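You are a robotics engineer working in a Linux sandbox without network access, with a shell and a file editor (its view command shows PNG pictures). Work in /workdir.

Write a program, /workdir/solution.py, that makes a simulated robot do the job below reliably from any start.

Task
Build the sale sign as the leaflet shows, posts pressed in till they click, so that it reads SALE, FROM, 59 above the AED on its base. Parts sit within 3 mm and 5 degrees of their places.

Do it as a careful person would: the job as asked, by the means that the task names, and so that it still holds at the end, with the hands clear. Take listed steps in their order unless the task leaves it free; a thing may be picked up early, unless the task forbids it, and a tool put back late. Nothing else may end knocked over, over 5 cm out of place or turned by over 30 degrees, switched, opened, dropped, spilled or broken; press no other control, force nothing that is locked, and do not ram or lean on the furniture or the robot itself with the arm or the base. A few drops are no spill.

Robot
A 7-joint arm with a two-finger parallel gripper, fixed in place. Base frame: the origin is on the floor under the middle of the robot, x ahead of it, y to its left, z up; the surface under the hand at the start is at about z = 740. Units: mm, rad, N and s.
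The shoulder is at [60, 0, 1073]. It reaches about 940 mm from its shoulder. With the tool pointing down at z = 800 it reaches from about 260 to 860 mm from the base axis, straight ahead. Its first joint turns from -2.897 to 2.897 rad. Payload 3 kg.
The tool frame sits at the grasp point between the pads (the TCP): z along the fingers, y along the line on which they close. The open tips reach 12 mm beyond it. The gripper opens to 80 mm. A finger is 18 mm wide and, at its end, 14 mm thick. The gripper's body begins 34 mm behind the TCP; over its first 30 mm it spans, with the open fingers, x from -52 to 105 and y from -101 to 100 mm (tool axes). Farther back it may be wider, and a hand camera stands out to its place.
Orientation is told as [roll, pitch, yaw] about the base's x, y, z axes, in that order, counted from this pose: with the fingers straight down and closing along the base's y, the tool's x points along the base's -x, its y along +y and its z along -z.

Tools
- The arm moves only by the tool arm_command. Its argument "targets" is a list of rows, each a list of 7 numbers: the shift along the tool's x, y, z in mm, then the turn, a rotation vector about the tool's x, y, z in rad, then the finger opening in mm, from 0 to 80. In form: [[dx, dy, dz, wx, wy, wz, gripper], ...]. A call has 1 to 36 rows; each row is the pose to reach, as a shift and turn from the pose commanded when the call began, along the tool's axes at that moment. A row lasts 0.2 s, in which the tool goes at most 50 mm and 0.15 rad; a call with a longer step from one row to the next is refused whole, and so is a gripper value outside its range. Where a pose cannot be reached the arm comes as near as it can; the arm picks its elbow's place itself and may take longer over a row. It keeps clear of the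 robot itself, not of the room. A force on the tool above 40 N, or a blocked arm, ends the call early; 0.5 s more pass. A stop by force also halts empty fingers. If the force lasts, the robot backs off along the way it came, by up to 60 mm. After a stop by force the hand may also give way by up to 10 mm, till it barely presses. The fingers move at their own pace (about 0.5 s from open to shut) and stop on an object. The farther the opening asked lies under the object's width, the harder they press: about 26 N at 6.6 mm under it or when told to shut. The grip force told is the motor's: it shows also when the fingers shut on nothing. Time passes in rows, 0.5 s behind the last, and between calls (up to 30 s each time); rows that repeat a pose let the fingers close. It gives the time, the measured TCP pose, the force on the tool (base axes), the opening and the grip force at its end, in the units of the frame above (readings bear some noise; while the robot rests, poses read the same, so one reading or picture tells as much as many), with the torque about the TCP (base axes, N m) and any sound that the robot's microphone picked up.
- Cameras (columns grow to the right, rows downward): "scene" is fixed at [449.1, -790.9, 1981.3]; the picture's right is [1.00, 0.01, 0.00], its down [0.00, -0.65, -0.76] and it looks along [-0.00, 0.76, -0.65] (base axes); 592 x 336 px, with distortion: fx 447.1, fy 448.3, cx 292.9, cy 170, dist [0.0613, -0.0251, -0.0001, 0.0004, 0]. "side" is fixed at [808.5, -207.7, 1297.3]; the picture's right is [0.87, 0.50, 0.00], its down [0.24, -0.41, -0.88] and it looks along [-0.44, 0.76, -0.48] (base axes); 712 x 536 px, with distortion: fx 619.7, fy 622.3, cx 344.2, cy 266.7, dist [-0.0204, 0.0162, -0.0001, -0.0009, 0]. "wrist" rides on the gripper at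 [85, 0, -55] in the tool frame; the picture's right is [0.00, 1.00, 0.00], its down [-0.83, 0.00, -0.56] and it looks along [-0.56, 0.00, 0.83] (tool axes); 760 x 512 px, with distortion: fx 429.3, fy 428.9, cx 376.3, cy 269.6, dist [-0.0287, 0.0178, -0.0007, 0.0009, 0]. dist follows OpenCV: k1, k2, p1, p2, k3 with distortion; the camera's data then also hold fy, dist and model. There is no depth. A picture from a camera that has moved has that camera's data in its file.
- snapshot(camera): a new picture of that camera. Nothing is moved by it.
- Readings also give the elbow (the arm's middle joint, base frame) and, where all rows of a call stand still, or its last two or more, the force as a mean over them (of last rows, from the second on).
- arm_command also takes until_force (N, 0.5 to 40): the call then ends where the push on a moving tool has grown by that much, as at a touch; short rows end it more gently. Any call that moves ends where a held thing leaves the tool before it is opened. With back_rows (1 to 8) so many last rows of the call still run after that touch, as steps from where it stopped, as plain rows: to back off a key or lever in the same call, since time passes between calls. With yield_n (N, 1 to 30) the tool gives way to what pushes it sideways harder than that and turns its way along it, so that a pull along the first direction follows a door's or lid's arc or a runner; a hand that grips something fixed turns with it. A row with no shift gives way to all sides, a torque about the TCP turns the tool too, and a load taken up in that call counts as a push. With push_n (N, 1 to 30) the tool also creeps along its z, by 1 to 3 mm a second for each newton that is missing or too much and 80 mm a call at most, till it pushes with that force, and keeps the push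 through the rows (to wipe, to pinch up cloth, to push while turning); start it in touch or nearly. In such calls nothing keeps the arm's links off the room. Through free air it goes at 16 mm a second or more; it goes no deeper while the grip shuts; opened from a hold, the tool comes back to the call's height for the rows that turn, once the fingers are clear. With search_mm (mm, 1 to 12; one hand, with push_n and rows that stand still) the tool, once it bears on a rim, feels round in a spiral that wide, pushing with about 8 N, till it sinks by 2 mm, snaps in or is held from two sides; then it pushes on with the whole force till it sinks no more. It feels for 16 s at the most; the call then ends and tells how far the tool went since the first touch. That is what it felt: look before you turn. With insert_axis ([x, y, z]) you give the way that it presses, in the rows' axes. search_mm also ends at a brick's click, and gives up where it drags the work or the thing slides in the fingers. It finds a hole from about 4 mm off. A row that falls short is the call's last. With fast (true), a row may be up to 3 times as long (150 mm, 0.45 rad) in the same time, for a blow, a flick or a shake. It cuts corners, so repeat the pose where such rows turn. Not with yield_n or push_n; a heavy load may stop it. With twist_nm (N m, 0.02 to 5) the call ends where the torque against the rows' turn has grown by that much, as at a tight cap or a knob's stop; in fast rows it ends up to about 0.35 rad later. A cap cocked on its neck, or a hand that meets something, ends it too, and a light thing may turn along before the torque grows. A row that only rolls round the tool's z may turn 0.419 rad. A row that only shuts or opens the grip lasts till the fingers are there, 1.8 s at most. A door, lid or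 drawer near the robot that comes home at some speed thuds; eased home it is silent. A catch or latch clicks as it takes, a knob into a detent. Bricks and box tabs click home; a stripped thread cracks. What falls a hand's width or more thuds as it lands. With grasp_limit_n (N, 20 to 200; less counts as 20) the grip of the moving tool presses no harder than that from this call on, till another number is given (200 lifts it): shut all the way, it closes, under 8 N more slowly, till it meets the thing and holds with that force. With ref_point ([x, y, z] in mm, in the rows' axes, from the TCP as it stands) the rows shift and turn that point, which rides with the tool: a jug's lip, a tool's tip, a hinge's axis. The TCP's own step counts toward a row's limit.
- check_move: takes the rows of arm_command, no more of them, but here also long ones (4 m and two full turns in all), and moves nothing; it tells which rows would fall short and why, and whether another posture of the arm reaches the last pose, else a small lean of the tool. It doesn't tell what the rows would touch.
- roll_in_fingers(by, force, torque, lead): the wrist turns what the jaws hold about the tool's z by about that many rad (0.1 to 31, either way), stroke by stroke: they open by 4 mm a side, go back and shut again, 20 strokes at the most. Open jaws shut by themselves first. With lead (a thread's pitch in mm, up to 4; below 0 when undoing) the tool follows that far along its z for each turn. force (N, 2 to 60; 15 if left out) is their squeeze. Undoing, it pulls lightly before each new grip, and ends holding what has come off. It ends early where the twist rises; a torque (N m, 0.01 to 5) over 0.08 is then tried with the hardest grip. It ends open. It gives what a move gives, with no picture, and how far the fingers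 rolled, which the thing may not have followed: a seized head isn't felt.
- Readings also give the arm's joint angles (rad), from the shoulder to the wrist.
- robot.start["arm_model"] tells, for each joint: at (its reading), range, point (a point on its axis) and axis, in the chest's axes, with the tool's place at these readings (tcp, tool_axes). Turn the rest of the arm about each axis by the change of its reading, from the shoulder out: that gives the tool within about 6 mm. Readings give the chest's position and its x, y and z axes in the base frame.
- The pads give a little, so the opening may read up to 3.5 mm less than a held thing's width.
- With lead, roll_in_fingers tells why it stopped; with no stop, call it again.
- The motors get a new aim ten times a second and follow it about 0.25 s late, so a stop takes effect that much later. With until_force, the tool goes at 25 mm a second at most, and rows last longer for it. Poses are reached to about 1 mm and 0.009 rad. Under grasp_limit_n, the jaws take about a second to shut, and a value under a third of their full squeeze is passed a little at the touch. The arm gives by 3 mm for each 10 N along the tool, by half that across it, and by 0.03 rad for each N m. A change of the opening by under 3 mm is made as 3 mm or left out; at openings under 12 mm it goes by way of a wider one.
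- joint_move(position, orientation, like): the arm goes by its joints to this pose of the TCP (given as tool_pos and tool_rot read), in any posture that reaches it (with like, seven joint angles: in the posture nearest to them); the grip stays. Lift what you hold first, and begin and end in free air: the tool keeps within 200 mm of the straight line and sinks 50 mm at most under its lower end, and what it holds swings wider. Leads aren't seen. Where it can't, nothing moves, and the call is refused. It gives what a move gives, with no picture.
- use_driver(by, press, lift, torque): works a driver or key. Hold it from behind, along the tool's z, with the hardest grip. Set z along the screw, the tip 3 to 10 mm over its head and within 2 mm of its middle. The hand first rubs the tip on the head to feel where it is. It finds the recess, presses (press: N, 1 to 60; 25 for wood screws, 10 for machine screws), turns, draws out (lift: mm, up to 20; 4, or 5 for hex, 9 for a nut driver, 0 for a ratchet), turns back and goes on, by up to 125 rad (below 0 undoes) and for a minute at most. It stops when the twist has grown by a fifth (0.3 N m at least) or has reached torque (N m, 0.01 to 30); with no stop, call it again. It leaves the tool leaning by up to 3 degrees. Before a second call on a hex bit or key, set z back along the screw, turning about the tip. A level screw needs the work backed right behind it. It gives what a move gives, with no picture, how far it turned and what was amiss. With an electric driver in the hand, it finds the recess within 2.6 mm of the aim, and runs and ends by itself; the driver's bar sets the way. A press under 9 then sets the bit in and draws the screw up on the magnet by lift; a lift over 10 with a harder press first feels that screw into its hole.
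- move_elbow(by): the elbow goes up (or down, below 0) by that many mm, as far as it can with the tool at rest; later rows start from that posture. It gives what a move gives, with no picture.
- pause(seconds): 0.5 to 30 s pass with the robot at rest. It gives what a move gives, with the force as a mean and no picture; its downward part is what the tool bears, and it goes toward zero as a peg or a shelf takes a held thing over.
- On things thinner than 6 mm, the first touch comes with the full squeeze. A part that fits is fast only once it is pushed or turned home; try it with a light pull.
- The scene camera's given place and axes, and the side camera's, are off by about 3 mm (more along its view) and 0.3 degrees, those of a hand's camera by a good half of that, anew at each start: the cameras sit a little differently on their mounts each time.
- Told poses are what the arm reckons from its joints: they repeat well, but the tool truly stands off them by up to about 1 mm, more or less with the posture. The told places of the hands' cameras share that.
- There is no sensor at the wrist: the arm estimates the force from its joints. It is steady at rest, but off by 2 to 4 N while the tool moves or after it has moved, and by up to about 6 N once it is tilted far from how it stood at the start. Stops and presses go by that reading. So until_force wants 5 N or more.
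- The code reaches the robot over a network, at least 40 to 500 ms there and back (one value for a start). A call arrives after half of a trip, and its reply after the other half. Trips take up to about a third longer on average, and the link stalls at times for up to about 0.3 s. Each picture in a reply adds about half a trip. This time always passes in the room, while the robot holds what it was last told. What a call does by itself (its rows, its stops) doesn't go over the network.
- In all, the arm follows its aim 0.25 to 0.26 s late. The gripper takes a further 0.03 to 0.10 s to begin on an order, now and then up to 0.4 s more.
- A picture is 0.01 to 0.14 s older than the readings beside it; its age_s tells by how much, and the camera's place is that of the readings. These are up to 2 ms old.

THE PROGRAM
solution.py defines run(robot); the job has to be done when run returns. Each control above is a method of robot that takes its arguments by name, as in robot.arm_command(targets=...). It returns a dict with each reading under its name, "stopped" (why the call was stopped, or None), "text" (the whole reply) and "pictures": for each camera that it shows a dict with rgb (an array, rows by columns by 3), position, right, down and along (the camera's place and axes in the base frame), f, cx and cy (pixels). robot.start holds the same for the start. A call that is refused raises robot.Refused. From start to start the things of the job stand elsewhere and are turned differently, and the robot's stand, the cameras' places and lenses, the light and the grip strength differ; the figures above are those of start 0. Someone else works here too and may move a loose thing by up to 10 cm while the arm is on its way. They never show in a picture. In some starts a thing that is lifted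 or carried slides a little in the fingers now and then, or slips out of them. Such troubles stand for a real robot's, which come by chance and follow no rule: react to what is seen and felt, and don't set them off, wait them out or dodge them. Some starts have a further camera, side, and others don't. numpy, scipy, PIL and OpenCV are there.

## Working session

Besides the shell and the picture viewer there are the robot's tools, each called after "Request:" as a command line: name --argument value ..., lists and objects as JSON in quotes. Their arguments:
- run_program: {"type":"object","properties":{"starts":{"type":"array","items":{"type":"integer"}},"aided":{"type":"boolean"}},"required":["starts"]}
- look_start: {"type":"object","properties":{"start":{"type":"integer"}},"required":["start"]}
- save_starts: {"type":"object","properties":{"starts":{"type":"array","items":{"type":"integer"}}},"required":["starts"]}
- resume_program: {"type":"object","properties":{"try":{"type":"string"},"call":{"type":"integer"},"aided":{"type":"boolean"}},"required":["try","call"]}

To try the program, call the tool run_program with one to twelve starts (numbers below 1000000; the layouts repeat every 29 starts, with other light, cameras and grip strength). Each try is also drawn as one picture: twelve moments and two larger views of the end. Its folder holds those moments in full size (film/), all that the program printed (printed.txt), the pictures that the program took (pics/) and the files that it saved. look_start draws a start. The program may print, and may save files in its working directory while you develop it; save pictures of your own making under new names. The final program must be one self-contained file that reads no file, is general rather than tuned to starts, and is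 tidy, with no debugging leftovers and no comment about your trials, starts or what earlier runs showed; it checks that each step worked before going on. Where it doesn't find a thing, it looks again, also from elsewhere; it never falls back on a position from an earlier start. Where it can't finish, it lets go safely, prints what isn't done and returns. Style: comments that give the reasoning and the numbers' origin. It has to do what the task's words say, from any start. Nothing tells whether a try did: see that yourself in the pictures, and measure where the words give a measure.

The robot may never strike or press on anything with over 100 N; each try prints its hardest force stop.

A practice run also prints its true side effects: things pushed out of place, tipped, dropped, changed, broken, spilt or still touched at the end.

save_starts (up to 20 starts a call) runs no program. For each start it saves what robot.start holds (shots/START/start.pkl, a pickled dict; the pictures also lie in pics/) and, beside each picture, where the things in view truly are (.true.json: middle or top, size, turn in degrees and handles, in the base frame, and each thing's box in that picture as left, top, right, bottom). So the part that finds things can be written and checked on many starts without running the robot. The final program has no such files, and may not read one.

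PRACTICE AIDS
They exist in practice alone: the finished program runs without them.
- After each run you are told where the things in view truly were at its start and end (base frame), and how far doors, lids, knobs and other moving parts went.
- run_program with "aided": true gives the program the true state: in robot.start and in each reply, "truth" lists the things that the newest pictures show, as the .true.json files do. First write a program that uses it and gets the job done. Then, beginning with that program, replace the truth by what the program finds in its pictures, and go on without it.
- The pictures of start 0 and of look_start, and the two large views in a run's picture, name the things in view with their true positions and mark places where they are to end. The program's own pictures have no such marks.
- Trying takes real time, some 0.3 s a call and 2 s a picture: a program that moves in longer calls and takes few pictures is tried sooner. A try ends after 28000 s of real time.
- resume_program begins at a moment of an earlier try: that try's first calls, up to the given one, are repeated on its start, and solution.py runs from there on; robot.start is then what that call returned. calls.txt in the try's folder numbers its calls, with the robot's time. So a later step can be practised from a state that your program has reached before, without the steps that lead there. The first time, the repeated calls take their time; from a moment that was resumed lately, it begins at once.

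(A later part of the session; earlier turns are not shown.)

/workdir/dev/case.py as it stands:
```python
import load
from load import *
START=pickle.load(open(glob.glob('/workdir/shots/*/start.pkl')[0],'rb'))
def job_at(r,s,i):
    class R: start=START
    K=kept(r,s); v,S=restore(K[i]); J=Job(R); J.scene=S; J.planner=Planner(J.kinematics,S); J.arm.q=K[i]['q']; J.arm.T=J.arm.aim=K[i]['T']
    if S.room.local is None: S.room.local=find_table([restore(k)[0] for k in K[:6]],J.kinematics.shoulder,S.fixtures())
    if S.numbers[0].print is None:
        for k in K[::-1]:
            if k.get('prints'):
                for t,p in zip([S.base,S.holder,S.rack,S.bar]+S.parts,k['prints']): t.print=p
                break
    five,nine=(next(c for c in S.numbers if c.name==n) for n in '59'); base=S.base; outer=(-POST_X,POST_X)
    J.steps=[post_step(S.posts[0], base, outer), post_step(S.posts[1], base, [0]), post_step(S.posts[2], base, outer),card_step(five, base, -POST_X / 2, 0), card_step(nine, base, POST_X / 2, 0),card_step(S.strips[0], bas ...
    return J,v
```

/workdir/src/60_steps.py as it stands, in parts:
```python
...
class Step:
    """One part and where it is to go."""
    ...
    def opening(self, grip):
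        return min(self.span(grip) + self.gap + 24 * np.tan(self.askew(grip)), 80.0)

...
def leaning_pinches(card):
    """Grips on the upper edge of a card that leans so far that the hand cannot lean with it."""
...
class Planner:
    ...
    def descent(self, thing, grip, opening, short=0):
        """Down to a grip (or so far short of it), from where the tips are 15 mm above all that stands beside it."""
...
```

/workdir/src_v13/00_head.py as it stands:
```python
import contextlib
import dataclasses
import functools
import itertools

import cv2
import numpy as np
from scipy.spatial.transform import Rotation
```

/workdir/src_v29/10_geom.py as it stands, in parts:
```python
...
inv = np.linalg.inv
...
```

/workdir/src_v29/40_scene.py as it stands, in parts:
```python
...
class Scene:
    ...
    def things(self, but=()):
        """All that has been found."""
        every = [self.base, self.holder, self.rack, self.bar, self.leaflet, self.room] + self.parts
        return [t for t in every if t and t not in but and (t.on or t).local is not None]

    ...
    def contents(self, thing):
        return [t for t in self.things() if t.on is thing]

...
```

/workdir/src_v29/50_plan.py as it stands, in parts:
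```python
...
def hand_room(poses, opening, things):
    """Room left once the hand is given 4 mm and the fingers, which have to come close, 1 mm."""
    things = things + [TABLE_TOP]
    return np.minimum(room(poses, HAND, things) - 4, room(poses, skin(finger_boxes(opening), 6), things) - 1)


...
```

```bash
cd /workdir/dev; cat > t_x.py <<'E'
from case import *
r,s,i=map(int,sys.argv[1:4])
J,v=job_at(r,s,i); S=J.scene; P=J.planner; step=next(st for st in J.steps if st.part.on is not S.base); part=step.part
np.set_printoptions(precision=2,suppress=True)
print((inv(S.rack.T)@part.T), [(t.name,t.local[:3,3]) for t in S.contents(S.rack)])
st=Step(part,S.rack,[],[],gap=13)
for c,g in leaning_pinches(part):
    T=part.T@g; o=st.opening(g)
    f=[(t.name,round(float(hand_room([T],o,[t])[0]),1)) for t in S.things()]
    if min(x for _,x in f)>-4: print(round(c,2),g[:3,3],(inv(S.rack.T)@T)[:3,2],round(o),[x for x in f if x[1]<1],P.descent(part,g,o) is not None)
E
python t_x.py 27 28 42
```

```text
[[-0.02 -0.01 -1.   83.21]
 [-0.81 -0.59  0.02 35.1 ]
 [-0.59  0.81  0.   29.47]
 [ 0.    0.    0.    1.  ]] [('3', array([ 2.24, 62.43,  8.21])), ('FROM', array([  9.91, -59.58,   8.09])), ('SALE', array([ 9.98, -1.2 ,  8.16]))]
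3.5 [-28.66   3.41  50.  ] [-0.01 -0.19 -0.98] 38 [('3', -3.8)] False
3.5 [-28.66   3.41  70.5 ] [-0.01 -0.19 -0.98] 38 [('3', -3.8)] False
3.5 [-28.66   3.41  91.  ] [-0.01 -0.19 -0.98] 38 [('3', -3.4)] False
3.62 [-28.66   3.41  91.  ] [ 0.38 -0.18 -0.91] 38 [('3', -3.3)] False
3.74 [-28.66   3.41  91.  ] [ 0.71 -0.14 -0.69] 38 [('3', -3.6)] False
```

```bash
cd /workdir; ls; wc -l src/*.py; diff -r src src_v29; cat build.sh
```

```text
__pycache__
build.sh
cases
chk.py
chk2.py
dev
lib0.py
pics
runs
shots
solution.py
src
src_v13
src_v29
start0
v
    10 src/00_head.py
    67 src/10_geom.py
   143 src/20_parts.py
   346 src/30_vision.py
   188 src/35_lost.py
   225 src/40_scene.py
   200 src/50_plan.py
   405 src/60_steps.py
    77 src/70_arm.py
   621 src/80_job.py
  2282 total
diff -r src/60_steps.py src_v29/60_steps.py
17,21c17
<         return self.part.shape.size[abs(grip[:3, 1]).argmax()]
< 
<     def askew(self, grip):
<         """Of a card that is pinched across its thickness: the angle between it and the pads."""
<         return np.arccos(min(abs(grip[1, 1]), 1)) * (self.span(grip) < 4)
---
>         return abs(grip[:3, 1]).round() @ self.part.shape.size
24,29c20
<         return min(self.span(grip) + self.gap + 24 * np.tan(self.askew(grip)), 80.0)
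< 
<     def settled(self, grip):
<         """The grip once the part is lifted: a pinched card then stands square between the pads."""
<         axis = np.cross(grip[:3, 1], (0, grip[1, 1], 0)) @ grip[:3, :3]
<         return grip @ twist(np.r_[0, 0, 0, unit(axis) * self.askew(grip)])
---
>         return min(self.span(grip) + self.gap, 80.0)
91,105d81
< def leaning_pinches(card):
<     """Grips on the upper edge of a card that leans so far that the hand cannot lean with it."""
<     grips = []
<     for rank in (0, 1):
<         frame, half = card.lying(rank)
<         up = (card.T @ frame)[2, :3]
<         lean = -np.arctan2(up[1], up[2])
<         if half[1] < 2 and up[2] > 0.35 and abs(lean) > 0.25:
<             for roll, x, tilt, flip in grid(np.array([0.5, 1]) * np.clip(lean, -0.75, 0.75), np.linspace(9 - half[0], half[0] - 9, 5),
<                                             (0, -0.4, 0.4, -0.8, 0.8), (0, np.pi)):
<                 grips.append((2 + 2 * abs(roll) + 0.3 * abs(tilt),
<                               frame @ twist([x, 0, half[2] - 10, roll, 0, 0]) @ hand_pose(0, 0, 5, flip, tilt)))
<     return grips
< 
< 
182c158
<                 insertion = self.insertion(step, place, step.settled(grip))
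---
>                 insertion = self.insertion(step, place, grip)
235,236c211
<             yield Step(part, scene.rack, self.rack_places(part, turns), by_cost(anyhow.grips + leaning_pinches(part)),
<                        entry=RAIL_TOP - RACK_FLOOR, gap=anyhow.gap)
---
>             yield dataclasses.replace(anyhow, carrier=scene.rack, places=self.rack_places(part, turns), entry=RAIL_TOP - RACK_FLOOR)
#!/bin/bash
cd /workdir
if [ "$1" = final ]; then cat src/*.py | grep -v '#DBG' > solution.py; else cat src/*.py dev/dbg.py $1 > solution.py; fi
python -m py_compile solution.py && wc -l solution.py
```

```bash
cd /workdir; cat src/00_head.py src/10_geom.py src/20_parts.py
```

```text
import contextlib
import dataclasses
import functools
import itertools
import warnings

import cv2
import numpy as np
from scipy.spatial.transform import Rotation

# ----------------------------------------------------------------------------
# Rigid poses (4 x 4 matrices)
# ----------------------------------------------------------------------------

UP = np.array([0.0, 0.0, 1.0])
FINGERS_DOWN = np.diag([-1.0, 1.0, -1.0])   # the tool's axes at roll = pitch = yaw = 0
inv = np.linalg.inv
norm = np.linalg.norm


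def pose(position=(0, 0, 0), axes=None):
    T = np.eye(4)
    T[:3, 3] = position
    if axes is not None:
        u, _, vt = np.linalg.svd(axes)       # told axes are rounded: square them up
        T[:3, :3] = u @ vt
    return T


def twist(v):
    """The pose made of a shift v[:3] and a rotation vector v[3:]; or one pose for each row of v."""
    v = np.array(v, float)
    T = np.zeros(v.shape[:-1] + (4, 4))
    T[..., :3, :3] = cv2.Rodrigues(v[3:])[0] if v.ndim == 1 else Rotation.from_rotvec(v[:, 3:]).as_matrix()
    T[..., :3, 3], T[..., 3, 3] = v[..., :3], 1
    return T


def untwist(T):
    return np.r_[T[:3, 3], Rotation.from_matrix(T[:3, :3]).as_rotvec()]


def at(x=0.0, y=0.0, z=0.0, yaw=0.0):
    return twist([x, y, z, 0, 0, yaw])


def yaw_of(T):
    return float(np.arctan2(T[1, 0], T[0, 0]))


def wrap(angle):
    return (angle + np.pi) % (2 * np.pi) - np.pi


def carry(T, points):
    """The points as one pose moves them, or as each of a stack of poses does."""
    return np.asarray(points, float) @ T[..., :3, :3].swapaxes(-1, -2) + (T[:3, 3] if T.ndim == 2 else T[:, None, :3, 3])


def unit(v):
    return v / (norm(v, axis=-1, keepdims=True) + 1e-9)


def raised(T, height):
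    return at(z=height) @ T


def between(A, B, share):
    """The pose that lies this share of the straight way from A to B."""
    return A @ twist(untwist(inv(A) @ B) * share)


def hand_pose(x, y, z, yaw=0.0, pitch=0.0, roll=0.0):
    """Fingers down, closing along the y of a frame turned by yaw; the camera is on its -x side."""
    return at(x, y, z, yaw) @ twist([0, 0, 0, 0, pitch, 0]) @ twist([0, 0, 0, roll, 0, 0]) @ pose(axes=FINGERS_DOWN)


# ----------------------------------------------------------------------------
# The kit. Sizes (mm) are measured on the parts; where they lie is found anew.
# ----------------------------------------------------------------------------

TABLE = 740.0


def box(x, y, z):
    """Bounds (2 x 3) from three pairs; a single number is a half width."""
    return np.array([(-s, s) if np.isscalar(s) else sorted(s) for s in (x, y, z)], float).T


def grid(*axes):
    return np.stack(np.meshgrid(*axes, indexing="ij"), -1).reshape(-1, len(axes)).astype(float)


def skin(boxes, step):
    """Points all over the faces of the boxes."""
    points = []
    for low, high in boxes:
        p = grid(*[np.linspace(a, b, int(np.ceil((b - a) / step)) + 1) for a, b in zip(low, high)])
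        points.append(p[((p == low) | (p == high)).any(1)])
    return np.vstack(points)


class Shape:
    """A union of boxes: `boxes` give the edges that a camera sees, `hull` the room it takes."""

    def __init__(self, boxes, hull=None, step=4.0):
        self.boxes = np.array(boxes)
        self.hull = self.boxes if hull is None else np.array(hull)
        self.middle, self.size = self.hull[0].mean(0), self.hull[0, 1] - self.hull[0, 0]     # of its main body
        self.skin = skin(self.hull, max(step, 8))
        self.low, self.high = self.hull[:, 0].min(0), self.hull[:, 1].max(0)
        axes, rows = np.eye(3), []
        for b, k, i, j in itertools.product(self.boxes, range(3), (0, 1), (0, 1)):
            u, v, length = (k + 1) % 3, (k + 2) % 3, b[1, k] - b[0, k]
            count = max(4, int(length / step))       # short edges tell as much as long ones
            inset = min(length * 0.35, step / 2)
            p = np.zeros((count, 3))
            p[:, k], p[:, u], p[:, v] = np.linspace(b[0, k] + inset, b[1, k] - inset, count), b[i, u], b[j, v]
            # Where boxes meet flush there is no edge to see.
            out_u, out_v = 0.1 * (2 * i - 1) * axes[u], 0.1 * (2 * j - 1) * axes[v]
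            one, other, both = (self.holds(p + d) for d in (out_u - out_v, out_v - out_u, out_u + out_v))
            p = p[~(one | other | both) | ((one != other) & both)]
            rows.append(np.c_[p, np.tile(np.r_[axes[k], 10 * out_u, 10 * out_v], (len(p), 1))])
        self.edge, self.along, *self.faces = np.hsplit(np.vstack(rows), 4)     # faces: the two that meet there

    def holds(self, points):
        p = points[:, None]
        return ((p > self.boxes[:, 0]) & (p < self.boxes[:, 1])).all(-1).any(1)


def socket_block(half_x, half_y, z, sockets):
    """A block along x with a 16 x 12 socket at each of these places."""
    ends = [-half_x] + [x + side for x in sockets for side in (-8, 8)] + [half_x]
    return ([box(half_x, (side * 6, side * half_y), z) for side in (-1, 1)]
            + [box(ends[i:i + 2], 6, z) for i in range(0, len(ends), 2)])


def post_shape(height, pin):
    """An H section with a groove to either side, counted from the shoulder over its tenon."""
    tenon = box(7.5, 5.5, (-TENON, 0))
    pins = [box(3, 3, (height, height + pin - 2))] if pin else []      # round, and pointed: a box of about its look
    return Shape([box(11, (2, 8), (0, height)), box(11, (-8, -2), (0, height)), box(5, 2, (0, height)), tenon] + pins,
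                 [box(11, 8, (0, height)), tenon, box(3.5, 3.5, (0, height + pin))], step=3)


TENON, PIN = 18.0, 13.0
LONG, SHORT = 192.0, 98.0               # the posts from shoulder to top
BASE_TOP, HOLDER_TOP, RACK_FLOOR, RAIL_TOP = 34.0, 29.0, 8.0, 22.0
POST_X = 82.0                           # the outer sockets of the base, and the bar's holes
HOLDER_X = 60.0
SLOTS = (-62.5, -2.5, 62.5)             # the rack's slots, from its front to its back

# The things on the table have their origin on it, under their middle, and face their own -y.
BASE = Shape([box(110, 50, (0, 12.5))] + socket_block(100, 20, (12.5, BASE_TOP), (-POST_X, 0, POST_X)),
             [box(110, 50, (0, 12.5)), box(100, 20, (0, BASE_TOP))])
HOLDER = Shape([box(100, 35, (0, 10))] + socket_block(90, 20, (10, HOLDER_TOP), (-HOLDER_X, 0, HOLDER_X)),
               [box(100, 35, (0, 10)), box(90, 20, (10, HOLDER_TOP))])
RACK = Shape([box(124.5, 87, (0, RACK_FLOOR))]
             + [box(124.5, (y + side * 2.5, y + side * 10), (RACK_FLOOR, RAIL_TOP)) for y in SLOTS for side in (-1, 1)],
             [box(125, 87.5, (0, RACK_FLOOR))] + [box(125, (y - 10.5, y + 10.5), (0, RAIL_TOP)) for y in SLOTS], step=6)
BAR = Shape([box(98, 11, (0, 16))], step=3)
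LONG_POST, SHORT_POST = post_shape(LONG, PIN), post_shape(SHORT, 0)
# Cards stand on their origin, printed on the -y face.
NUMBER, FROM, SALE = (Shape([box(w / 2, 1.5, (0, h))], step=3) for w, h in ((70, 100), (152, 40), (152, 50)))
POSTS, CARDS = (LONG_POST, SHORT_POST), (NUMBER, FROM, SALE)
# Counted from the middle of the table top: a wall at its left end, and the kit's carton in the corner there.
TABLE_HALF = np.array([600.0, 400.0])
ROOM = Shape([box((-800, -600), 1500, (-700, 1200)), box((-600, -280), (190, 400), (0, 100))], step=200)
RIM = Shape([box(*TABLE_HALF, (-1, 0))], step=6)
LEAFLET_SIZE, LEAFLET_LEAN = (420.0, 297.0), 0.47     # an A3 board that leans back


def in_slot(shape, x, y, yaw, turn):
    """The pose in the rack of a card that stands there, turned in its own plane by quarters."""
    return at(x, y, RACK_FLOOR + shape.size[0 if turn else 2] / 2, yaw) @ twist([0, 0, 0, 0, turn, 0]) @ at(*-shape.middle)


class Thing:
    """A shape at a pose T: in the base frame, or in the tool frame while it is held."""

    def __init__(self, name, shape, local, on=None):
        self.name, self.shape = name, shape
        self.on, self.local = on, local     # the thing that it stands in and moves with, and its pose there
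        self.held = False
        self.lost = False       # it has moved by itself: T is only where it was last
        self.vouched = False    # it was thought lost, but was found where it had been
        self.print = None       # of a card: how its front looks
        self.read = True        # of a card: whether that print was seen since it fell, so that its top is known

    @property
    def T(self):
        return self.local if self.on is None else self.on.T @ self.local

    @T.setter
    def T(self, T):
        self.local = T if self.on is None else inv(self.on.T) @ T

    def corners(self, T=None):
        return carry(self.T if T is None else T, grid(*self.shape.hull[0].T))

    def off(self, T):
        """How far its farthest corner is from where it would be at the pose T."""
        return norm(self.corners() - self.corners(T), axis=1).max()

    def lying(self, rank=0):
        """A frame in its middle, with z along its most (or second most) upright axis and x along the
        longer of the other two; and its half sizes in that frame."""
        size, axes = self.shape.size, np.eye(3)
        k = np.argsort(-abs(self.T[2, :3]))[rank]
        x, z = axes[(size * (1 - axes[k])).argmax()], axes[k] * np.sign(self.T[2, k])
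        frame = pose(self.shape.middle, np.array([x, np.cross(z, x), z]).T)
        return frame, size @ abs(frame[:3, :3]) / 2

    def flat(self):
        """Its pose if it came down on the table, with the side up that is most nearly so."""
        frame, half = self.lying()
        T = self.T @ frame
        return at(*T[:2, 3], TABLE + half[2], yaw_of(T)) @ inv(frame)
```

```bash
cd /workdir; cat src/30_vision.py src/35_lost.py
```

```text
# ----------------------------------------------------------------------------
# Seeing
# ----------------------------------------------------------------------------

# The wrist camera as told: it aims at the point 70 mm beyond the TCP.
CAMERA_SLANT = np.arctan2(85, 125)
CAMERA = twist([85, 0, -54.6, 0, -CAMERA_SLANT, 0]) @ at(yaw=np.pi / 2)


def finger_boxes(opening):
    """The fingers in the tool frame: pads, and the wider knuckles behind them."""
    return np.array([box(half, (side * (opening / 2 + inner), side * (opening / 2 + outer)), z)
                     for side in (-1, 1) for half, inner, outer, z in ((9, 0, 15, (-9, 12)), (12, 5, 27, (-36, -9)))])


def hidden(points, eye, boxes, grow):
    """Which points have one of the boxes between them and the eye."""
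    if len(points) > 10000:     # in halves, to spare memory
        return np.concatenate([hidden(half, eye, boxes, grow) for half in np.array_split(points, 2)])
    way = eye - points
    way = np.where(abs(way) < 1e-9, 1e-9, way)[:, None]
    t0, t1 = (boxes[:, 0] - grow - points[:, None]) / way, (boxes[:, 1] + grow - points[:, None]) / way
    enter, leave = np.minimum(t0, t1).max(-1), np.maximum(t0, t1).min(-1)
    return ((enter < leave) & (leave > 0.002) & (enter < 1)).any(1)


class View:
    """One picture of the wrist camera. `mount` leads from its told pose to its true one."""

    def __init__(self, picture, opening, mount):
        self.lens, self.opening, self.mount = picture, opening, mount
        self.told = pose(picture["position"], np.array([picture["right"], picture["down"], picture["along"]]).T)
        self.hand = self.told @ inv(CAMERA)
        self.image = cv2.GaussianBlur(picture["rgb"].astype(np.float32), (0, 0), 0.7)
        self.size = np.array(self.image.shape[1::-1])

    def place(self, thing, T=None):
        """The thing's pose in the camera's frame."""
        return inv((CAMERA if thing.held else self.told) @ self.mount) @ (thing.T if T is None else T)

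    def pixels(self, points):
        """Camera frame to pixels, by OpenCV's lens model."""
        lens = self.lens
        k1, k2, p1, p2, k3 = lens["dist"]
        depth = np.maximum(points[..., 2], 1)
        x, y = np.clip(points[..., 0] / depth, -1.5, 1.5), np.clip(points[..., 1] / depth, -1.5, 1.5)
        r = x * x + y * y
        gain = 1 + r * (k1 + r * (k2 + r * k3))
        return np.stack([lens["cx"] + lens["f"] * (x * gain + 2 * p1 * x * y + p2 * (r + 2 * x * x)),
                         lens["cy"] + lens["fy"] * (y * gain + p1 * (r + 2 * y * y) + 2 * p2 * x * y)], -1)

    def project(self, points):
        return self.pixels(carry(inv(self.told @ self.mount), points))

    def rays(self, pixels):
        """The camera's place and the directions of these pixels, in the base frame."""
        lens, camera = self.lens, self.told @ self.mount
        matrix = np.array([[lens["f"], 0, lens["cx"]], [0, lens["fy"], lens["cy"]], [0, 0, 1]])
        flat = cv2.undistortPoints(np.array(pixels, float)[:, None], matrix, np.array(lens["dist"], float))[:, 0]
        way = np.c_[flat, np.ones(len(flat))] @ camera[:3, :3].T
        return camera[:3, 3], way / norm(way, axis=1, keepdims=True)

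    def read(self, image, pixels):
        """The image at an array of pixels (rows x columns x 2)."""
        image = np.asarray(image, np.float32)
        return np.concatenate([cv2.remap(image, part, None, cv2.INTER_LINEAR, borderMode=cv2.BORDER_REPLICATE)
                               for part in np.array_split(pixels.astype(np.float32), len(pixels) // 30000 + 1)])

    def shows(self, points, things):
        """Which points (camera frame) lie in the picture, with no finger and no thing before them."""
        pixels = self.pixels(points)
        seen = ((pixels > 5) & (pixels < self.size - 6)).all(1)
        blocks = [(CAMERA @ self.mount, finger_boxes(self.opening), 1.5)]
        blocks += [(inv(self.place(thing)), thing.shape.boxes, -0.05) for thing in things]
        for T, boxes, grow in blocks:
            seen[seen] = ~hidden(carry(T, points[seen]), T[:3, 3], boxes, grow)
        return seen

    @functools.lru_cache(maxsize=8)
    def slopes(self, blur):
        """Products of the slopes along x and y (xx, xy, yy), summed over the colours."""
        dx, dy = (cv2.Sobel(self.image, -1, *d, scale=1 / 8) for d in ((1, 0), (0, 1)))
        products = np.dstack([(dx * dx).sum(-1), (dx * dy).sum(-1), (dy * dy).sum(-1)])
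        return np.pad(cv2.GaussianBlur(products, (0, 0), blur)[1:-1, 1:-1], ((1, 1), (1, 1), (0, 0)))

    def edginess(self, pixels, way, blur):
        """From 0 to 1: how clearly an edge runs this way through each pixel."""
        wx, wy = way[..., 0], way[..., 1]
        xx, xy, yy = self.read(self.slopes(blur), pixels).transpose(2, 0, 1)
        slope = np.sqrt(np.maximum((xx - yy) * (wy * wy - wx * wx) - 4 * xy * wx * wy, 0))     # across, less along
        return slope / (slope + 6)

    def colours(self):
        """Masks by colour, and how warm each pixel is. All is taken relative to the table, so light and cast drop out."""
        pixels = grid(np.arange(0, self.size[0], 6), np.arange(0, self.size[1] * 0.72, 6))
        eye, way = self.rays(pixels)
        radius = norm((eye + way * (TABLE - eye[2]) / np.minimum(way[:, 2:], -0.01))[:, :2], axis=1)
        logs = np.log(cv2.GaussianBlur(self.image, (0, 0), 0.8) + 4)
        column, row = pixels[(radius > 350) & (radius < 1100)].astype(int).T
        sample = logs[row, column] if len(row) > 200 else logs[::6, ::6].reshape(-1, 3)
        logs -= np.median(sample[sample.sum(1) >= np.median(sample.sum(1))], 0)
        light, warm, yellow = logs.mean(-1), logs[..., 0] - logs[..., 1], logs[..., 1] - logs[..., 2]
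        # Typical (light, warm, yellow): black plastic (-0.9, -0.04, -0.14), wood (-0.85, 0.2, 0.3),
        # red print (-1.5, 1.0, 0), metal (-0.45, 0.04, 0.08), shadows down to (-0.4, 0, 0).
        return {"black": (light < -0.5) & (warm + yellow < 0.0),
                "wood": (warm + yellow > 0.27) & (yellow > 0.12),
                "red": (warm > 0.45) & (yellow < 0.15),
                "warmth": warm}


def colour_share(views, thing, points, colour, things):
    """The share of the visible ones among these points of a thing that have the colour, and their count."""
    values = [np.zeros(0)]
    for view in views:
        p = carry(view.place(thing), points)
        p = p[view.shows(p, things)]
        if len(p):
            values.append(view.read(view.colours[colour], view.pixels(p)[None])[0])
    values = np.concatenate(values)
    return values.sum() / max(len(values), 1), len(values)


def print_of(views, card, things):
    """How warm the card's front is every 2 mm; NaN where no view shows it at a fair angle."""
    width, _, height = card.shape.size
    points = grid(np.arange(7 - width / 2, width / 2 - 6, 2), [-1.6], np.arange(4, height - 3, 2))
    total, count = np.zeros((2, len(points)))
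    for view in views:
        T = view.place(card)
        p = carry(T, points)
        seen = view.shows(p, things) & (unit(p) @ T[:3, 1] > 0.3)
        total += seen * view.read(view.colours["warmth"], view.pixels(p)[None])[0]
        count += seen
    return np.where(count > 0, total / np.maximum(count, 1), np.nan)


def print_match(views, card, things, known=None):
    """How well the card's front, at its supposed pose, agrees with its own print (or that one): 1 is perfect, 0 not at all."""
    seen, known = print_of(views, card, things), card.print if known is None else known
    both = np.isfinite(seen + known)
    if both.sum() < 150 or seen[both].std() < 0.06:      # a plain back varies less than that, a print by 0.3
        return 0.0
    return float(np.corrcoef(seen[both], known[both])[0, 1])


def outline(view, thing, things):
    """The thing's edge points that the view shows: their numbers, pixels and directions in the picture."""
    T, shape = view.place(thing), thing.shape
    index = np.nonzero(view.shows(carry(T, shape.edge), things))[0]
    pixels = view.pixels(carry(T, shape.edge[index]))
    way = view.pixels(carry(T, shape.edge[index] + shape.along[index])) - pixels
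    return index, pixels, way / (norm(way, axis=1, keepdims=True) + 1e-9)


def nearest_edges(view, pixels, way, reach):
    """Looks across each predicted edge point for the true edge: where it is, the normal, and a weight."""
    normal = way[:, ::-1] * (-1, 1)
    steps = np.arange(-reach - 1, reach + 1.01, 0.5)
    across = pixels[:, None] + normal[:, None] * steps[:, None]
    profile = sum(view.read(view.image, across + k * way[:, None]) for k in (-1.5, -0.5, 0.5, 1.5)) / 4
    slope = norm(profile[:, 2:] - profile[:, :-2], axis=-1)
    steps, middle = steps[2:-2], slope[:, 1:-1]
    merit = ((middle >= slope[:, :-2]) & (middle > slope[:, 2:])) * np.sqrt(middle) * np.exp(-(steps / reach) ** 2)
    best, rows = merit.argmax(1), np.arange(len(pixels))
    before, peak, after = (slope[rows, best + k] for k in range(3))
    offset = steps[best] + np.clip(0.25 * (before - after) / np.minimum(before - 2 * peak + after, -1e-6), -0.5, 0.5)
    weight = np.clip((peak - 2.5) / 12, 0, 1) * (merit.max(1) > 0)      # grain alone gives slopes up to 2.5
    return pixels + normal * offset[:, None], normal, weight


def votes(along):
    """Weights that give the edges of each direction an equal say: long ones alone do not show a shift along them."""
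    weight = along @ (1 / np.maximum(along.sum(0), 12))
    return weight / weight.sum()


def changed(thing, T, change):
    """A standing thing moves about its own origin, a held one about the point between the pads."""
    return change @ T if thing.held else T @ change


def fit_edges(views, group, spread, things, reaches=(4, 3, 2, 2), mount_spread=(0,) * 6):
    """Moves the first of a group (the rest stand in it) till all their edges lie on the picture's.

    The spreads say how far each of the six freedoms may be expected to be off; with a spread for
    the camera's mount, that is fitted too. Gives the share of the visible edge points that then
    meet an edge, and how many are visible.
    """
    thing = group[0]
    start, mount = thing.T, views[0].mount
    spread = np.r_[spread, mount_spread]
    free = np.nonzero(spread)[0]

    def settle(x):
        change = np.zeros(12)
        change[free] = x * spread[free]
        thing.T = changed(thing, start, twist(change[:6]))
        for view in views:
            view.mount = mount @ twist(change[6:])

    def misses(x, matches):
        settle(x)
        return np.concatenate([((view.pixels(carry(view.place(member), points)) - found) * normal).sum(1)
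                               for view, member, points, found, normal, _ in matches])

    x = np.zeros(len(free))
    for reach in reaches:
        settle(x)
        outlines = [(view, member, *outline(view, member, things)) for view in views for member in group]
        matches = [(view, member, member.shape.edge[index], *nearest_edges(view, pixels, way, reach))
                   for view, member, index, pixels, way in outlines if len(index)]
        if not matches:
            return 0.0, 0
        strength = np.concatenate([match[-1] for match in matches])
        miss = misses(x, matches)
        J = np.stack([(misses(x + step * 1e-3, matches) - miss) * 1e3 for step in np.eye(len(x))], 1)
        step = np.zeros(len(x))
        for _ in range(8):          # least squares that lets go of far-off points
            weight = strength / (1 + ((miss + J @ step) / (0.25 * reach)) ** 2)
            step = np.linalg.solve(J.T @ (J * weight[:, None]) + np.eye(len(x)), -J.T @ (weight * miss) - x)
        x += step
    met = np.minimum(strength * 4, 1) * (abs(misses(x, matches)) < 1)
    return float(met @ votes(np.vstack([member.shape.along[index] for _, member, index, _, _ in outlines]))), len(met)


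def search_edges(views, thing, changes, things, cost=0.0, blur=1.0):
    """Tries the thing at each of these changes of its pose and leaves it where its edges show best."""
    poses = changed(thing, thing.T, twist(changes) if np.ndim(changes) == 2 else changes)
    total, count = np.zeros(len(poses)), 0
    for view in views:
        index, _, way = outline(view, thing, things)
        keep = slice(None, None, len(index) // 400 + 1)
        index, way = index[keep], way[keep]
        if len(index):
            weight = votes(thing.shape.along[index]) * len(index)
            for i in range(0, len(poses), 500):       # in batches, to spare memory
                pixels = view.pixels(carry(view.place(thing, poses[i:i + 500]), thing.shape.edge[index]))
                total[i:i + 500] += view.edginess(pixels, way, blur) @ weight
            count += len(index)
    thing.T = poses[np.argmax(total / max(count, 1) - cost)]


def flat_changes(reach, step, turn, turn_step):
    """Shifts and turns on the table, up to this reach and turn."""
    shifts, turns = np.arange(-reach, reach + 1e-6, step), np.arange(-turn, turn + 1e-6, turn_step)
    return grid(shifts, shifts, [0], [0], [0], turns)


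MAP_CELL = 4.0
MAP_X, MAP_Y = np.arange(-250, 1100, MAP_CELL), np.arange(-750, 1100, MAP_CELL)


def colour_map(views, colour, height, things):
    """A plan of the table at this height: +1 where the views show the colour, -1 where not, 0 unseen."""
    points = grid(MAP_X, MAP_Y, [TABLE + height])
    total, count = np.zeros(len(points)), np.zeros(len(points))
    for view in views:
        p = carry(inv(view.told @ view.mount), points)
        seen = view.shows(p, things)
        pixels = view.pixels(p).reshape(len(MAP_X), len(MAP_Y), 2)
        total += seen * (2 * view.read(view.colours[colour], pixels).ravel() - 1)
        count += seen
    return (total / np.maximum(count, 1)).reshape(len(MAP_X), len(MAP_Y)).astype(np.float32)


def find_patches(plan, half_x, half_y, allowed, count=3):
    """The poses at which a rectangle is best filled with the plan's colour and ringed by others."""
    radius = int((np.hypot(half_x, half_y) + 24) / MAP_CELL)
    cells = grid(*[np.arange(-radius, radius + 1) * MAP_CELL] * 2, [0])
    best, best_yaw = np.full(plan.shape, -1.0), np.zeros(plan.shape)
    for yaw in np.arange(0, np.pi, np.pi / 60):
        beyond = (abs(carry(at(yaw=-yaw), cells)[:, :2]) - (half_x, half_y)).max(1).reshape(2 * radius + 1, -1)
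        inside, ring = beyond < 0, (beyond > 3) & (beyond < 20)
        score = cv2.filter2D(plan, -1, (inside / inside.sum() - ring / ring.sum()) / 2, borderType=cv2.BORDER_CONSTANT)
        best_yaw[score > best] = yaw
        best = np.maximum(best, score)
    x, y = np.meshgrid(MAP_X, MAP_Y, indexing="ij")
    best[~allowed(x, y)] = -1
    found = []
    while len(found) < count and best.max() > 0.4:
        cell = np.unravel_index(best.argmax(), best.shape)
        found.append((float(best[cell]), at(x[cell], y[cell], TABLE, best_yaw[cell])))
        best[np.hypot(x - x[cell], y - y[cell]) < 60] = -1
    return found


def find_table(views, shoulder, things):
    """The pose of the table top: the rectangle of its size, facing the robot and under these things, whose sides show best."""
    shifts, found = np.arange(-480, 481, 4.0), []
    for bearing in np.arange(-0.9, 1.7, 0.01):
        frame, best = at(*shoulder[:2], TABLE, bearing - np.pi / 2) @ at(y=300 + TABLE_HALF[1]), []
        for across, along in ((0, 1), (1, 0)):
            shift, side, share = grid(shifts, (-1, 1), np.linspace(-0.8, 0.8, 12)).T
            p = np.outer(shift + side * TABLE_HALF[across], frame[:3, across]) + np.outer(share * TABLE_HALF[along], frame[:3, along])
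            score = -sum((100.0 * (abs((inv(frame) @ thing.T)[across, 3] - shifts) > TABLE_HALF[across]) for thing in things), 0 * shifts)
            for view in views:
                pixels = view.project(frame[:3, 3] + p).reshape(len(shifts), 2, -1, 2)
                way = unit(np.gradient(pixels, axis=2))
                score += view.edginess(pixels.reshape(len(shifts), -1, 2), way.reshape(len(shifts), -1, 2), 1.5).sum(1)
            best.append((score.max(), shifts[score.argmax()]))
        found.append((best[0][0] + best[1][0], frame @ at(best[0][1], best[1][1])))
    log("table", np.sort([f[0] for f in found])[[-1, -10, 90]])  #DBG
    return max(found, key=lambda f: f[0])[1]


def find_leaflet(views):
    """The leaflet, as an obstacle: its print is matched between views, and a leaning board laid through it."""
    sift = cv2.SIFT_create(1500)
    marks = []
    for view in views:
        keys, traits = sift.detectAndCompute(cv2.cvtColor(view.lens["rgb"], cv2.COLOR_RGB2GRAY), None)
        if len(keys) > 1:
            marks.append((*view.rays([key.pt for key in keys]), traits))
    points = [np.zeros((0, 3))]
    for (eye_a, ways_a, traits_a), (eye_b, ways_b, traits_b) in itertools.combinations(marks, 2):
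        pairs = [(m.queryIdx, m.trainIdx) for m, second in cv2.BFMatcher().knnMatch(traits_a, traits_b, 2)
                 if m.distance < 0.85 * second.distance]
        if pairs and norm(eye_a - eye_b) > 60:
            a, b = ways_a[[i for i, _ in pairs]], ways_b[[j for _, j in pairs]]
            normal = np.cross(a, b)
            size = norm(normal, axis=1) + 1e-9
            depth = (np.cross(eye_b - eye_a, b) * normal).sum(1) / size ** 2
            meet = abs(normal @ (eye_b - eye_a)) / size < 4         # the two rays pass within 4 mm
            points.append((eye_a + a * depth[:, None])[meet & (depth > 200)])
    points = np.vstack(points)
    points = points[(points[:, 2] > TABLE + 15) & (points[:, 2] < TABLE + 275)]
    best = (0, None, None, None)
    for yaw in np.arange(-np.pi, np.pi, 0.02):
        p = carry(at(z=-TABLE, yaw=-yaw), points)
        foot = p[:, 1] - p[:, 2] * np.tan(LEAFLET_LEAN)      # where the board's lower edge would be
        votes = abs(foot[:, None] - foot[::4]) < 8
        if votes.size and votes.sum(0).max() > best[0]:
            on_board = votes[:, votes.sum(0).argmax()]
            best = (on_board.sum(), yaw, np.median(foot[on_board]), p[on_board])
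    count, yaw, foot, p = best
    if count < 30 or np.ptp(p[:, 2]) < 120:
        return None
    p = p[abs(p[:, 0] - np.median(p[:, 0])) < LEAFLET_SIZE[0] * 0.8]
    left, right = np.percentile(p[:, 0], (2, 98))
    # It is somewhere between the two places at which it would still cover all that was matched.
    span = (min(left, right - LEAFLET_SIZE[0] + 20), max(right, left + LEAFLET_SIZE[0] - 20))
    return Thing("leaflet", Shape([box(span, (-4, 60), (0, LEAFLET_SIZE[1] + 5))], step=50),
                 at(z=TABLE, yaw=yaw) @ twist([0, foot, 0, -LEAFLET_LEAN, 0, 0]))


# ----------------------------------------------------------------------------
# Finding a part that has fallen and may lie any way
# ----------------------------------------------------------------------------

SHARED = 0.6        # among many edges, some will fit anything: those of known things count for this much less


def known_edges(view, things):
    """A mask of the pixels that lie on the edges or the print of these things, or on the fingers."""
    mask = np.zeros(view.image.shape[:2], np.float32)
    blocks = [carry(inv(CAMERA @ view.mount), grid(*block.T)) for block in finger_boxes(view.opening)]
    blocks += [carry(view.place(t), t.shape.skin) for t in things if t.name == "leaflet" or t.shape in CARDS]
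    blocks += [carry(view.place(t), skin(ROOM.boxes[1:], 50)) for t in things if t.shape is ROOM]
    for block in blocks:
        if (block[:, 2] > 20).any():
            cv2.fillConvexPoly(mask, cv2.convexHull(view.pixels(block[block[:, 2] > 20]).round().astype(np.int32)), 1)
    for thing in things:
        _, pixels, way = outline(view, thing, things)
        cv2.polylines(mask, np.stack([pixels - 3 * way, pixels + 3 * way], 1).round().astype(np.int32), False, 1, 4)
    return mask


def strange_strokes(view, known, things):
    """Straight edges in the picture that no known thing accounts for: their two ends in pixels."""
    image = view.image
    channels = (255 * np.sqrt(image.mean(-1) / 255), 128 + 2 * (image[..., 0] - image[..., 2]))   # light, and hue
    found = [cv2.createLineSegmentDetector().detect(np.clip(c, 0, 255).astype(np.uint8))[0] for c in channels]
    ends = np.vstack([np.zeros((0, 1, 4))] + [f for f in found if f is not None]).reshape(-1, 2, 2)
    ends = ends[norm(ends[:, 1] - ends[:, 0], axis=1) > 18]
    if not len(ends):
        return ends
    points = np.linspace(ends[:, 0], ends[:, 1], 9, axis=1)
    eye, way = view.rays(points[:, 4])
    foot = eye + way * (TABLE - eye[2]) / np.minimum(way[:, 2:], -0.01)
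    open_table = view.shows(carry(inv(view.told @ view.mount), foot), [t for t in things if t.name == "leaflet"])
    ends = ends[open_table & (view.read(known, points).mean(1) < 0.7)]
    return ends[np.argsort(-norm(ends[:, 1] - ends[:, 0], axis=1))[:40]]


def in_the_open(points, things):
    """Which points lie over the table, off its rim, and clear of the leaflet, the wall and the carton."""
    room = next(t for t in things if t.shape is ROOM)
    return ((abs(carry(inv(room.T), points)[:, :2]) < TABLE_HALF - 10).all(1)
            & (distance(points, [t for t in things if t.name in ("leaflet", "room")]) > 6))


def strange_lines(views, known, things):
    """Those edges in space, the clearest first: both ends slide along their rays till the other views agree."""
    heights = np.r_[np.arange(0, 60, 2.0), np.arange(60, 270, 4.0)]
    heights = TABLE + grid(heights, heights)
    lines = []
    for view, own in zip(views, known):
        for stroke in strange_strokes(view, own, things):
            eye, way = view.rays(stroke)
            ends = eye + way * ((heights - eye[2]) / np.minimum(way[:, 2], -0.01))[..., None]
            length = norm(ends[:, 1] - ends[:, 0], axis=1)
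            fits = (length < LONG + 15) & in_the_open(ends.mean(1), things)
            if not fits.any():
                continue
            ends, length, agree = ends[fits], length[fits], []
            for other, mask in zip(views, known):
                if other is not view:
                    pixels = other.project(np.linspace(ends[:, 0], ends[:, 1], 8, axis=1).reshape(-1, 3)).reshape(-1, 8, 2)
                    shown = other.edginess(pixels, unit(pixels[:, -1:] - pixels[:, :1]), 0.8)
                    agree.append((shown * (1 - SHARED * other.read(mask, pixels))).mean(1))
            score = np.sort(agree, axis=0)[-3:].mean(0) - 0.0003 * (ends[..., 2].mean(1) - TABLE)
            best = score.argmax()
            lines.append((score[best] * np.sqrt(length[best]), ends[best]))
    return [ends for _, ends in sorted(lines, key=lambda line: -line[0])]


def poses_along(line, shape):
    """All poses in which one of the shape's long edges runs along this line, and it stays above the table."""
    way, length, poses = unit(line[1] - line[0]), norm(line[1] - line[0]), []
    level = unit(np.cross(UP + (0.01, 0, 0), way))
    frame = pose(line.mean(0), np.array([way, level, np.cross(way, level)]).T)
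    for k in np.nonzero(shape.size > max(length - 12, 30))[0]:
        axes = np.roll(np.eye(3), -k, axis=0)
        half, spare = axes @ shape.size / 2, max(shape.size[k] - length, 0) / 2 + 3
        stick = half[1:].min() > 2         # a stick comes to rest on a face; a card may lean any way
        rolls = np.arange(0, 2 * np.pi, np.pi / 2 / (1 if stick else int(half[1:].max() / 2)))
        moves = frame @ twist(grid(np.arange(-spare, spare, 2.5), [0], [0], rolls, [0], [0]))
        for side in (1, -1) if stick else (1,):
            poses.append(moves @ at(0, half[1], side * half[2]) @ pose(axes=axes) @ at(*-shape.middle))
    poses = np.concatenate(poses or [np.zeros((0, 4, 4))])
    return poses[carry(poses, grid(*shape.hull[0].T))[..., 2].min(1) > TABLE - 6]


def rough_match(views, known, shape, poses):
    """How well the shape's main body shows at each pose, with no regard to what may stand before it."""
    body = Shape(shape.hull[:1], step=shape.size.max() / 10)
    weight, scores = np.sqrt(votes(body.along)), []
    for view, mask in zip(views, known):
        T = inv(view.told @ view.mount) @ poses
        points = carry(T, body.edge)
        pixels = view.pixels(points)
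        way = unit(view.pixels(carry(T, body.edge + body.along)) - pixels)
        one, other = ((points * (carry(T, face) - T[:, None, :3, 3])).sum(-1) < 0 for face in body.faces)
        shown = view.edginess(pixels, way, 1.2) * (1 - SHARED * view.read(mask, pixels))
        scores.append((shown * (one | other)) @ weight / ((one | other) @ weight + 1e-9))
    return np.sort(scores, axis=0)[-3:].mean(0)


def half_turns(shape):
    """The four poses that leave the shape's main body where it is."""
    turns = twist(np.c_[np.zeros((4, 3)), np.pi * np.eye(4)[:, 1:]])
    return at(*shape.middle) @ turns @ at(*-shape.middle)


def hone(views, part, things):
    """From a rough pose to a close one: across as a whole, then each end by itself, then lengthwise."""
    shape = part.shape
    k = shape.size.argmax()
    axes, half = np.roll(np.eye(3), -k, axis=0), shape.size[k] / 2
    middle = at(*shape.middle) @ inv(pose(axes=axes))      # a frame with its x along the part
    for reach, blur in ((14, 1.2), (5, 0.8)):
        steps = np.linspace(-reach, reach, 21)
        swings = grid([0], [0], [0], [0], steps / half / 2, steps / half / 2)
        for changes, end in ((grid([0], steps, steps, [0], [0], [0]), 0), (swings, half), (swings, -half),
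                             (grid(np.arange(-2 * reach, 2 * reach + 0.1, 0.5), [0], [0], [0], [0], [0]), 0)):
            pivot = middle @ at(end)
            search_edges(views, part, pivot @ twist(changes) @ inv(pivot), things, blur=blur)
    turn = np.roll((0.02 if shape.size.min() > 4 else 0.05, 0.02, 0.02), k)
    fit_edges(views, [part], (2, 2, 2, *turn), things, (3, 2, 2))


def sunk(poses, shape, things):
    """How deep the shape would be in other things, at each pose."""
    return -distance(carry(np.array(poses), shape.skin[::len(shape.skin) // 100 + 1]), things + [TABLE_TOP], 30, exact=True).min(1)


def borne_out(view, known, part, things):
    """The share of the part's edges that the view shows where they should be."""
    index, pixels, way = outline(view, part, things)
    if not len(index):
        return 0.0
    found, normal, weight = nearest_edges(view, pixels, way, 2)
    met = np.minimum(weight * 4, 1) * (abs(((found - pixels) * normal).sum(1)) < 1) * (1 - SHARED * view.read(known, pixels[None])[0])
    return met @ votes(part.shape.along[index]) * min(len(index) / len(part.shape.edge) / 0.4, 1)


def print_matches(views, card, things, known=None):
    """The print_match at each of the card's half turns."""
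    start, matches = card.T, []
    for card.T in start @ half_turns(card.shape):
        matches.append(print_match(views, card, things, known))
    card.T = start
    return matches


def find_fallen(views, part, others, guesses=()):
    """Sets the part to the pose that the views bear out best, and gives the share of its edges met there."""
    shape, rough, starts = part.shape, [], []
    rim = Thing("rim", RIM, next(t.T for t in others if t.shape is ROOM))
    known = [known_edges(view, others + [rim]) for view in views]
    choices = [poses_along(line, shape) for line in strange_lines(views, known, others)[:36]]
    if shape in CARDS:      # it may stand in any slot of the rack, upright or on end
        rack = next(t.T for t in others if t.shape is RACK)
        choices += [rack @ [in_slot(shape, x, y, 0, turn) for x in range(-120, 121, 2)] for y in SLOTS for turn in (0, np.pi / 2)]
    for poses in choices:
        if len(poses):
            score = rough_match(views, known, shape, poses)
            best = np.argsort(-score)[:150]
            score = score[best] - 0.03 * np.maximum(sunk(poses[best], shape, others) - 3, 0)
            rough.append((score.max(), poses[best[score.argmax()]]))
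    for T in [*guesses, *(T for _, T in sorted(rough, key=lambda r: -r[0]))]:
        if sunk([T], shape, others)[0] > -20 and all(norm(carry(T, shape.middle) - carry(S, shape.middle)) > 8 for S in starts):
            starts.append(T)
    # A rough match does not tell a post's ends apart, nor the sides of a post or of the bar.
    turns, found = [np.eye(4)], [(0.0, None)]
    if shape in POSTS:
        turns = [at(yaw=yaw) @ turn for yaw in (0, np.pi / 2) for turn in half_turns(shape)[:2]]
    elif shape is BAR:
        turns.append(at(*shape.middle) @ twist([0, 0, 0, np.pi / 2, 0, 0]) @ at(*-shape.middle))
    for T, turn in itertools.product(starts[:7], turns):
        part.local = T @ turn
        hone(views, part, others + [part])
        share = np.mean(sorted(borne_out(view, mask, part, others + [part]) for view, mask in zip(views, known))[-2:])
        printed = max(print_matches(views, part, others)) if shape in CARDS else 0
        if any(max(print_matches(views, part, others, t.print)) > max(printed, 0.5) for t in others if t.shape is shape is NUMBER):
            continue        # that is one of the other numbers
        depth = sunk([part.T], shape, others)[0]        # it has to rest on something, neither in it nor above it
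        found.append((share + max(printed - 0.4, 0) - 0.05 * max(depth - 2, -8 - depth, 0), part.T))
        log("  cand", share, printed, depth, found[-1][0], carry(part.T, shape.middle), part.T[2, :3])  #DBG
    share, part.local = max(found, key=lambda f: f[0])
    return share
```

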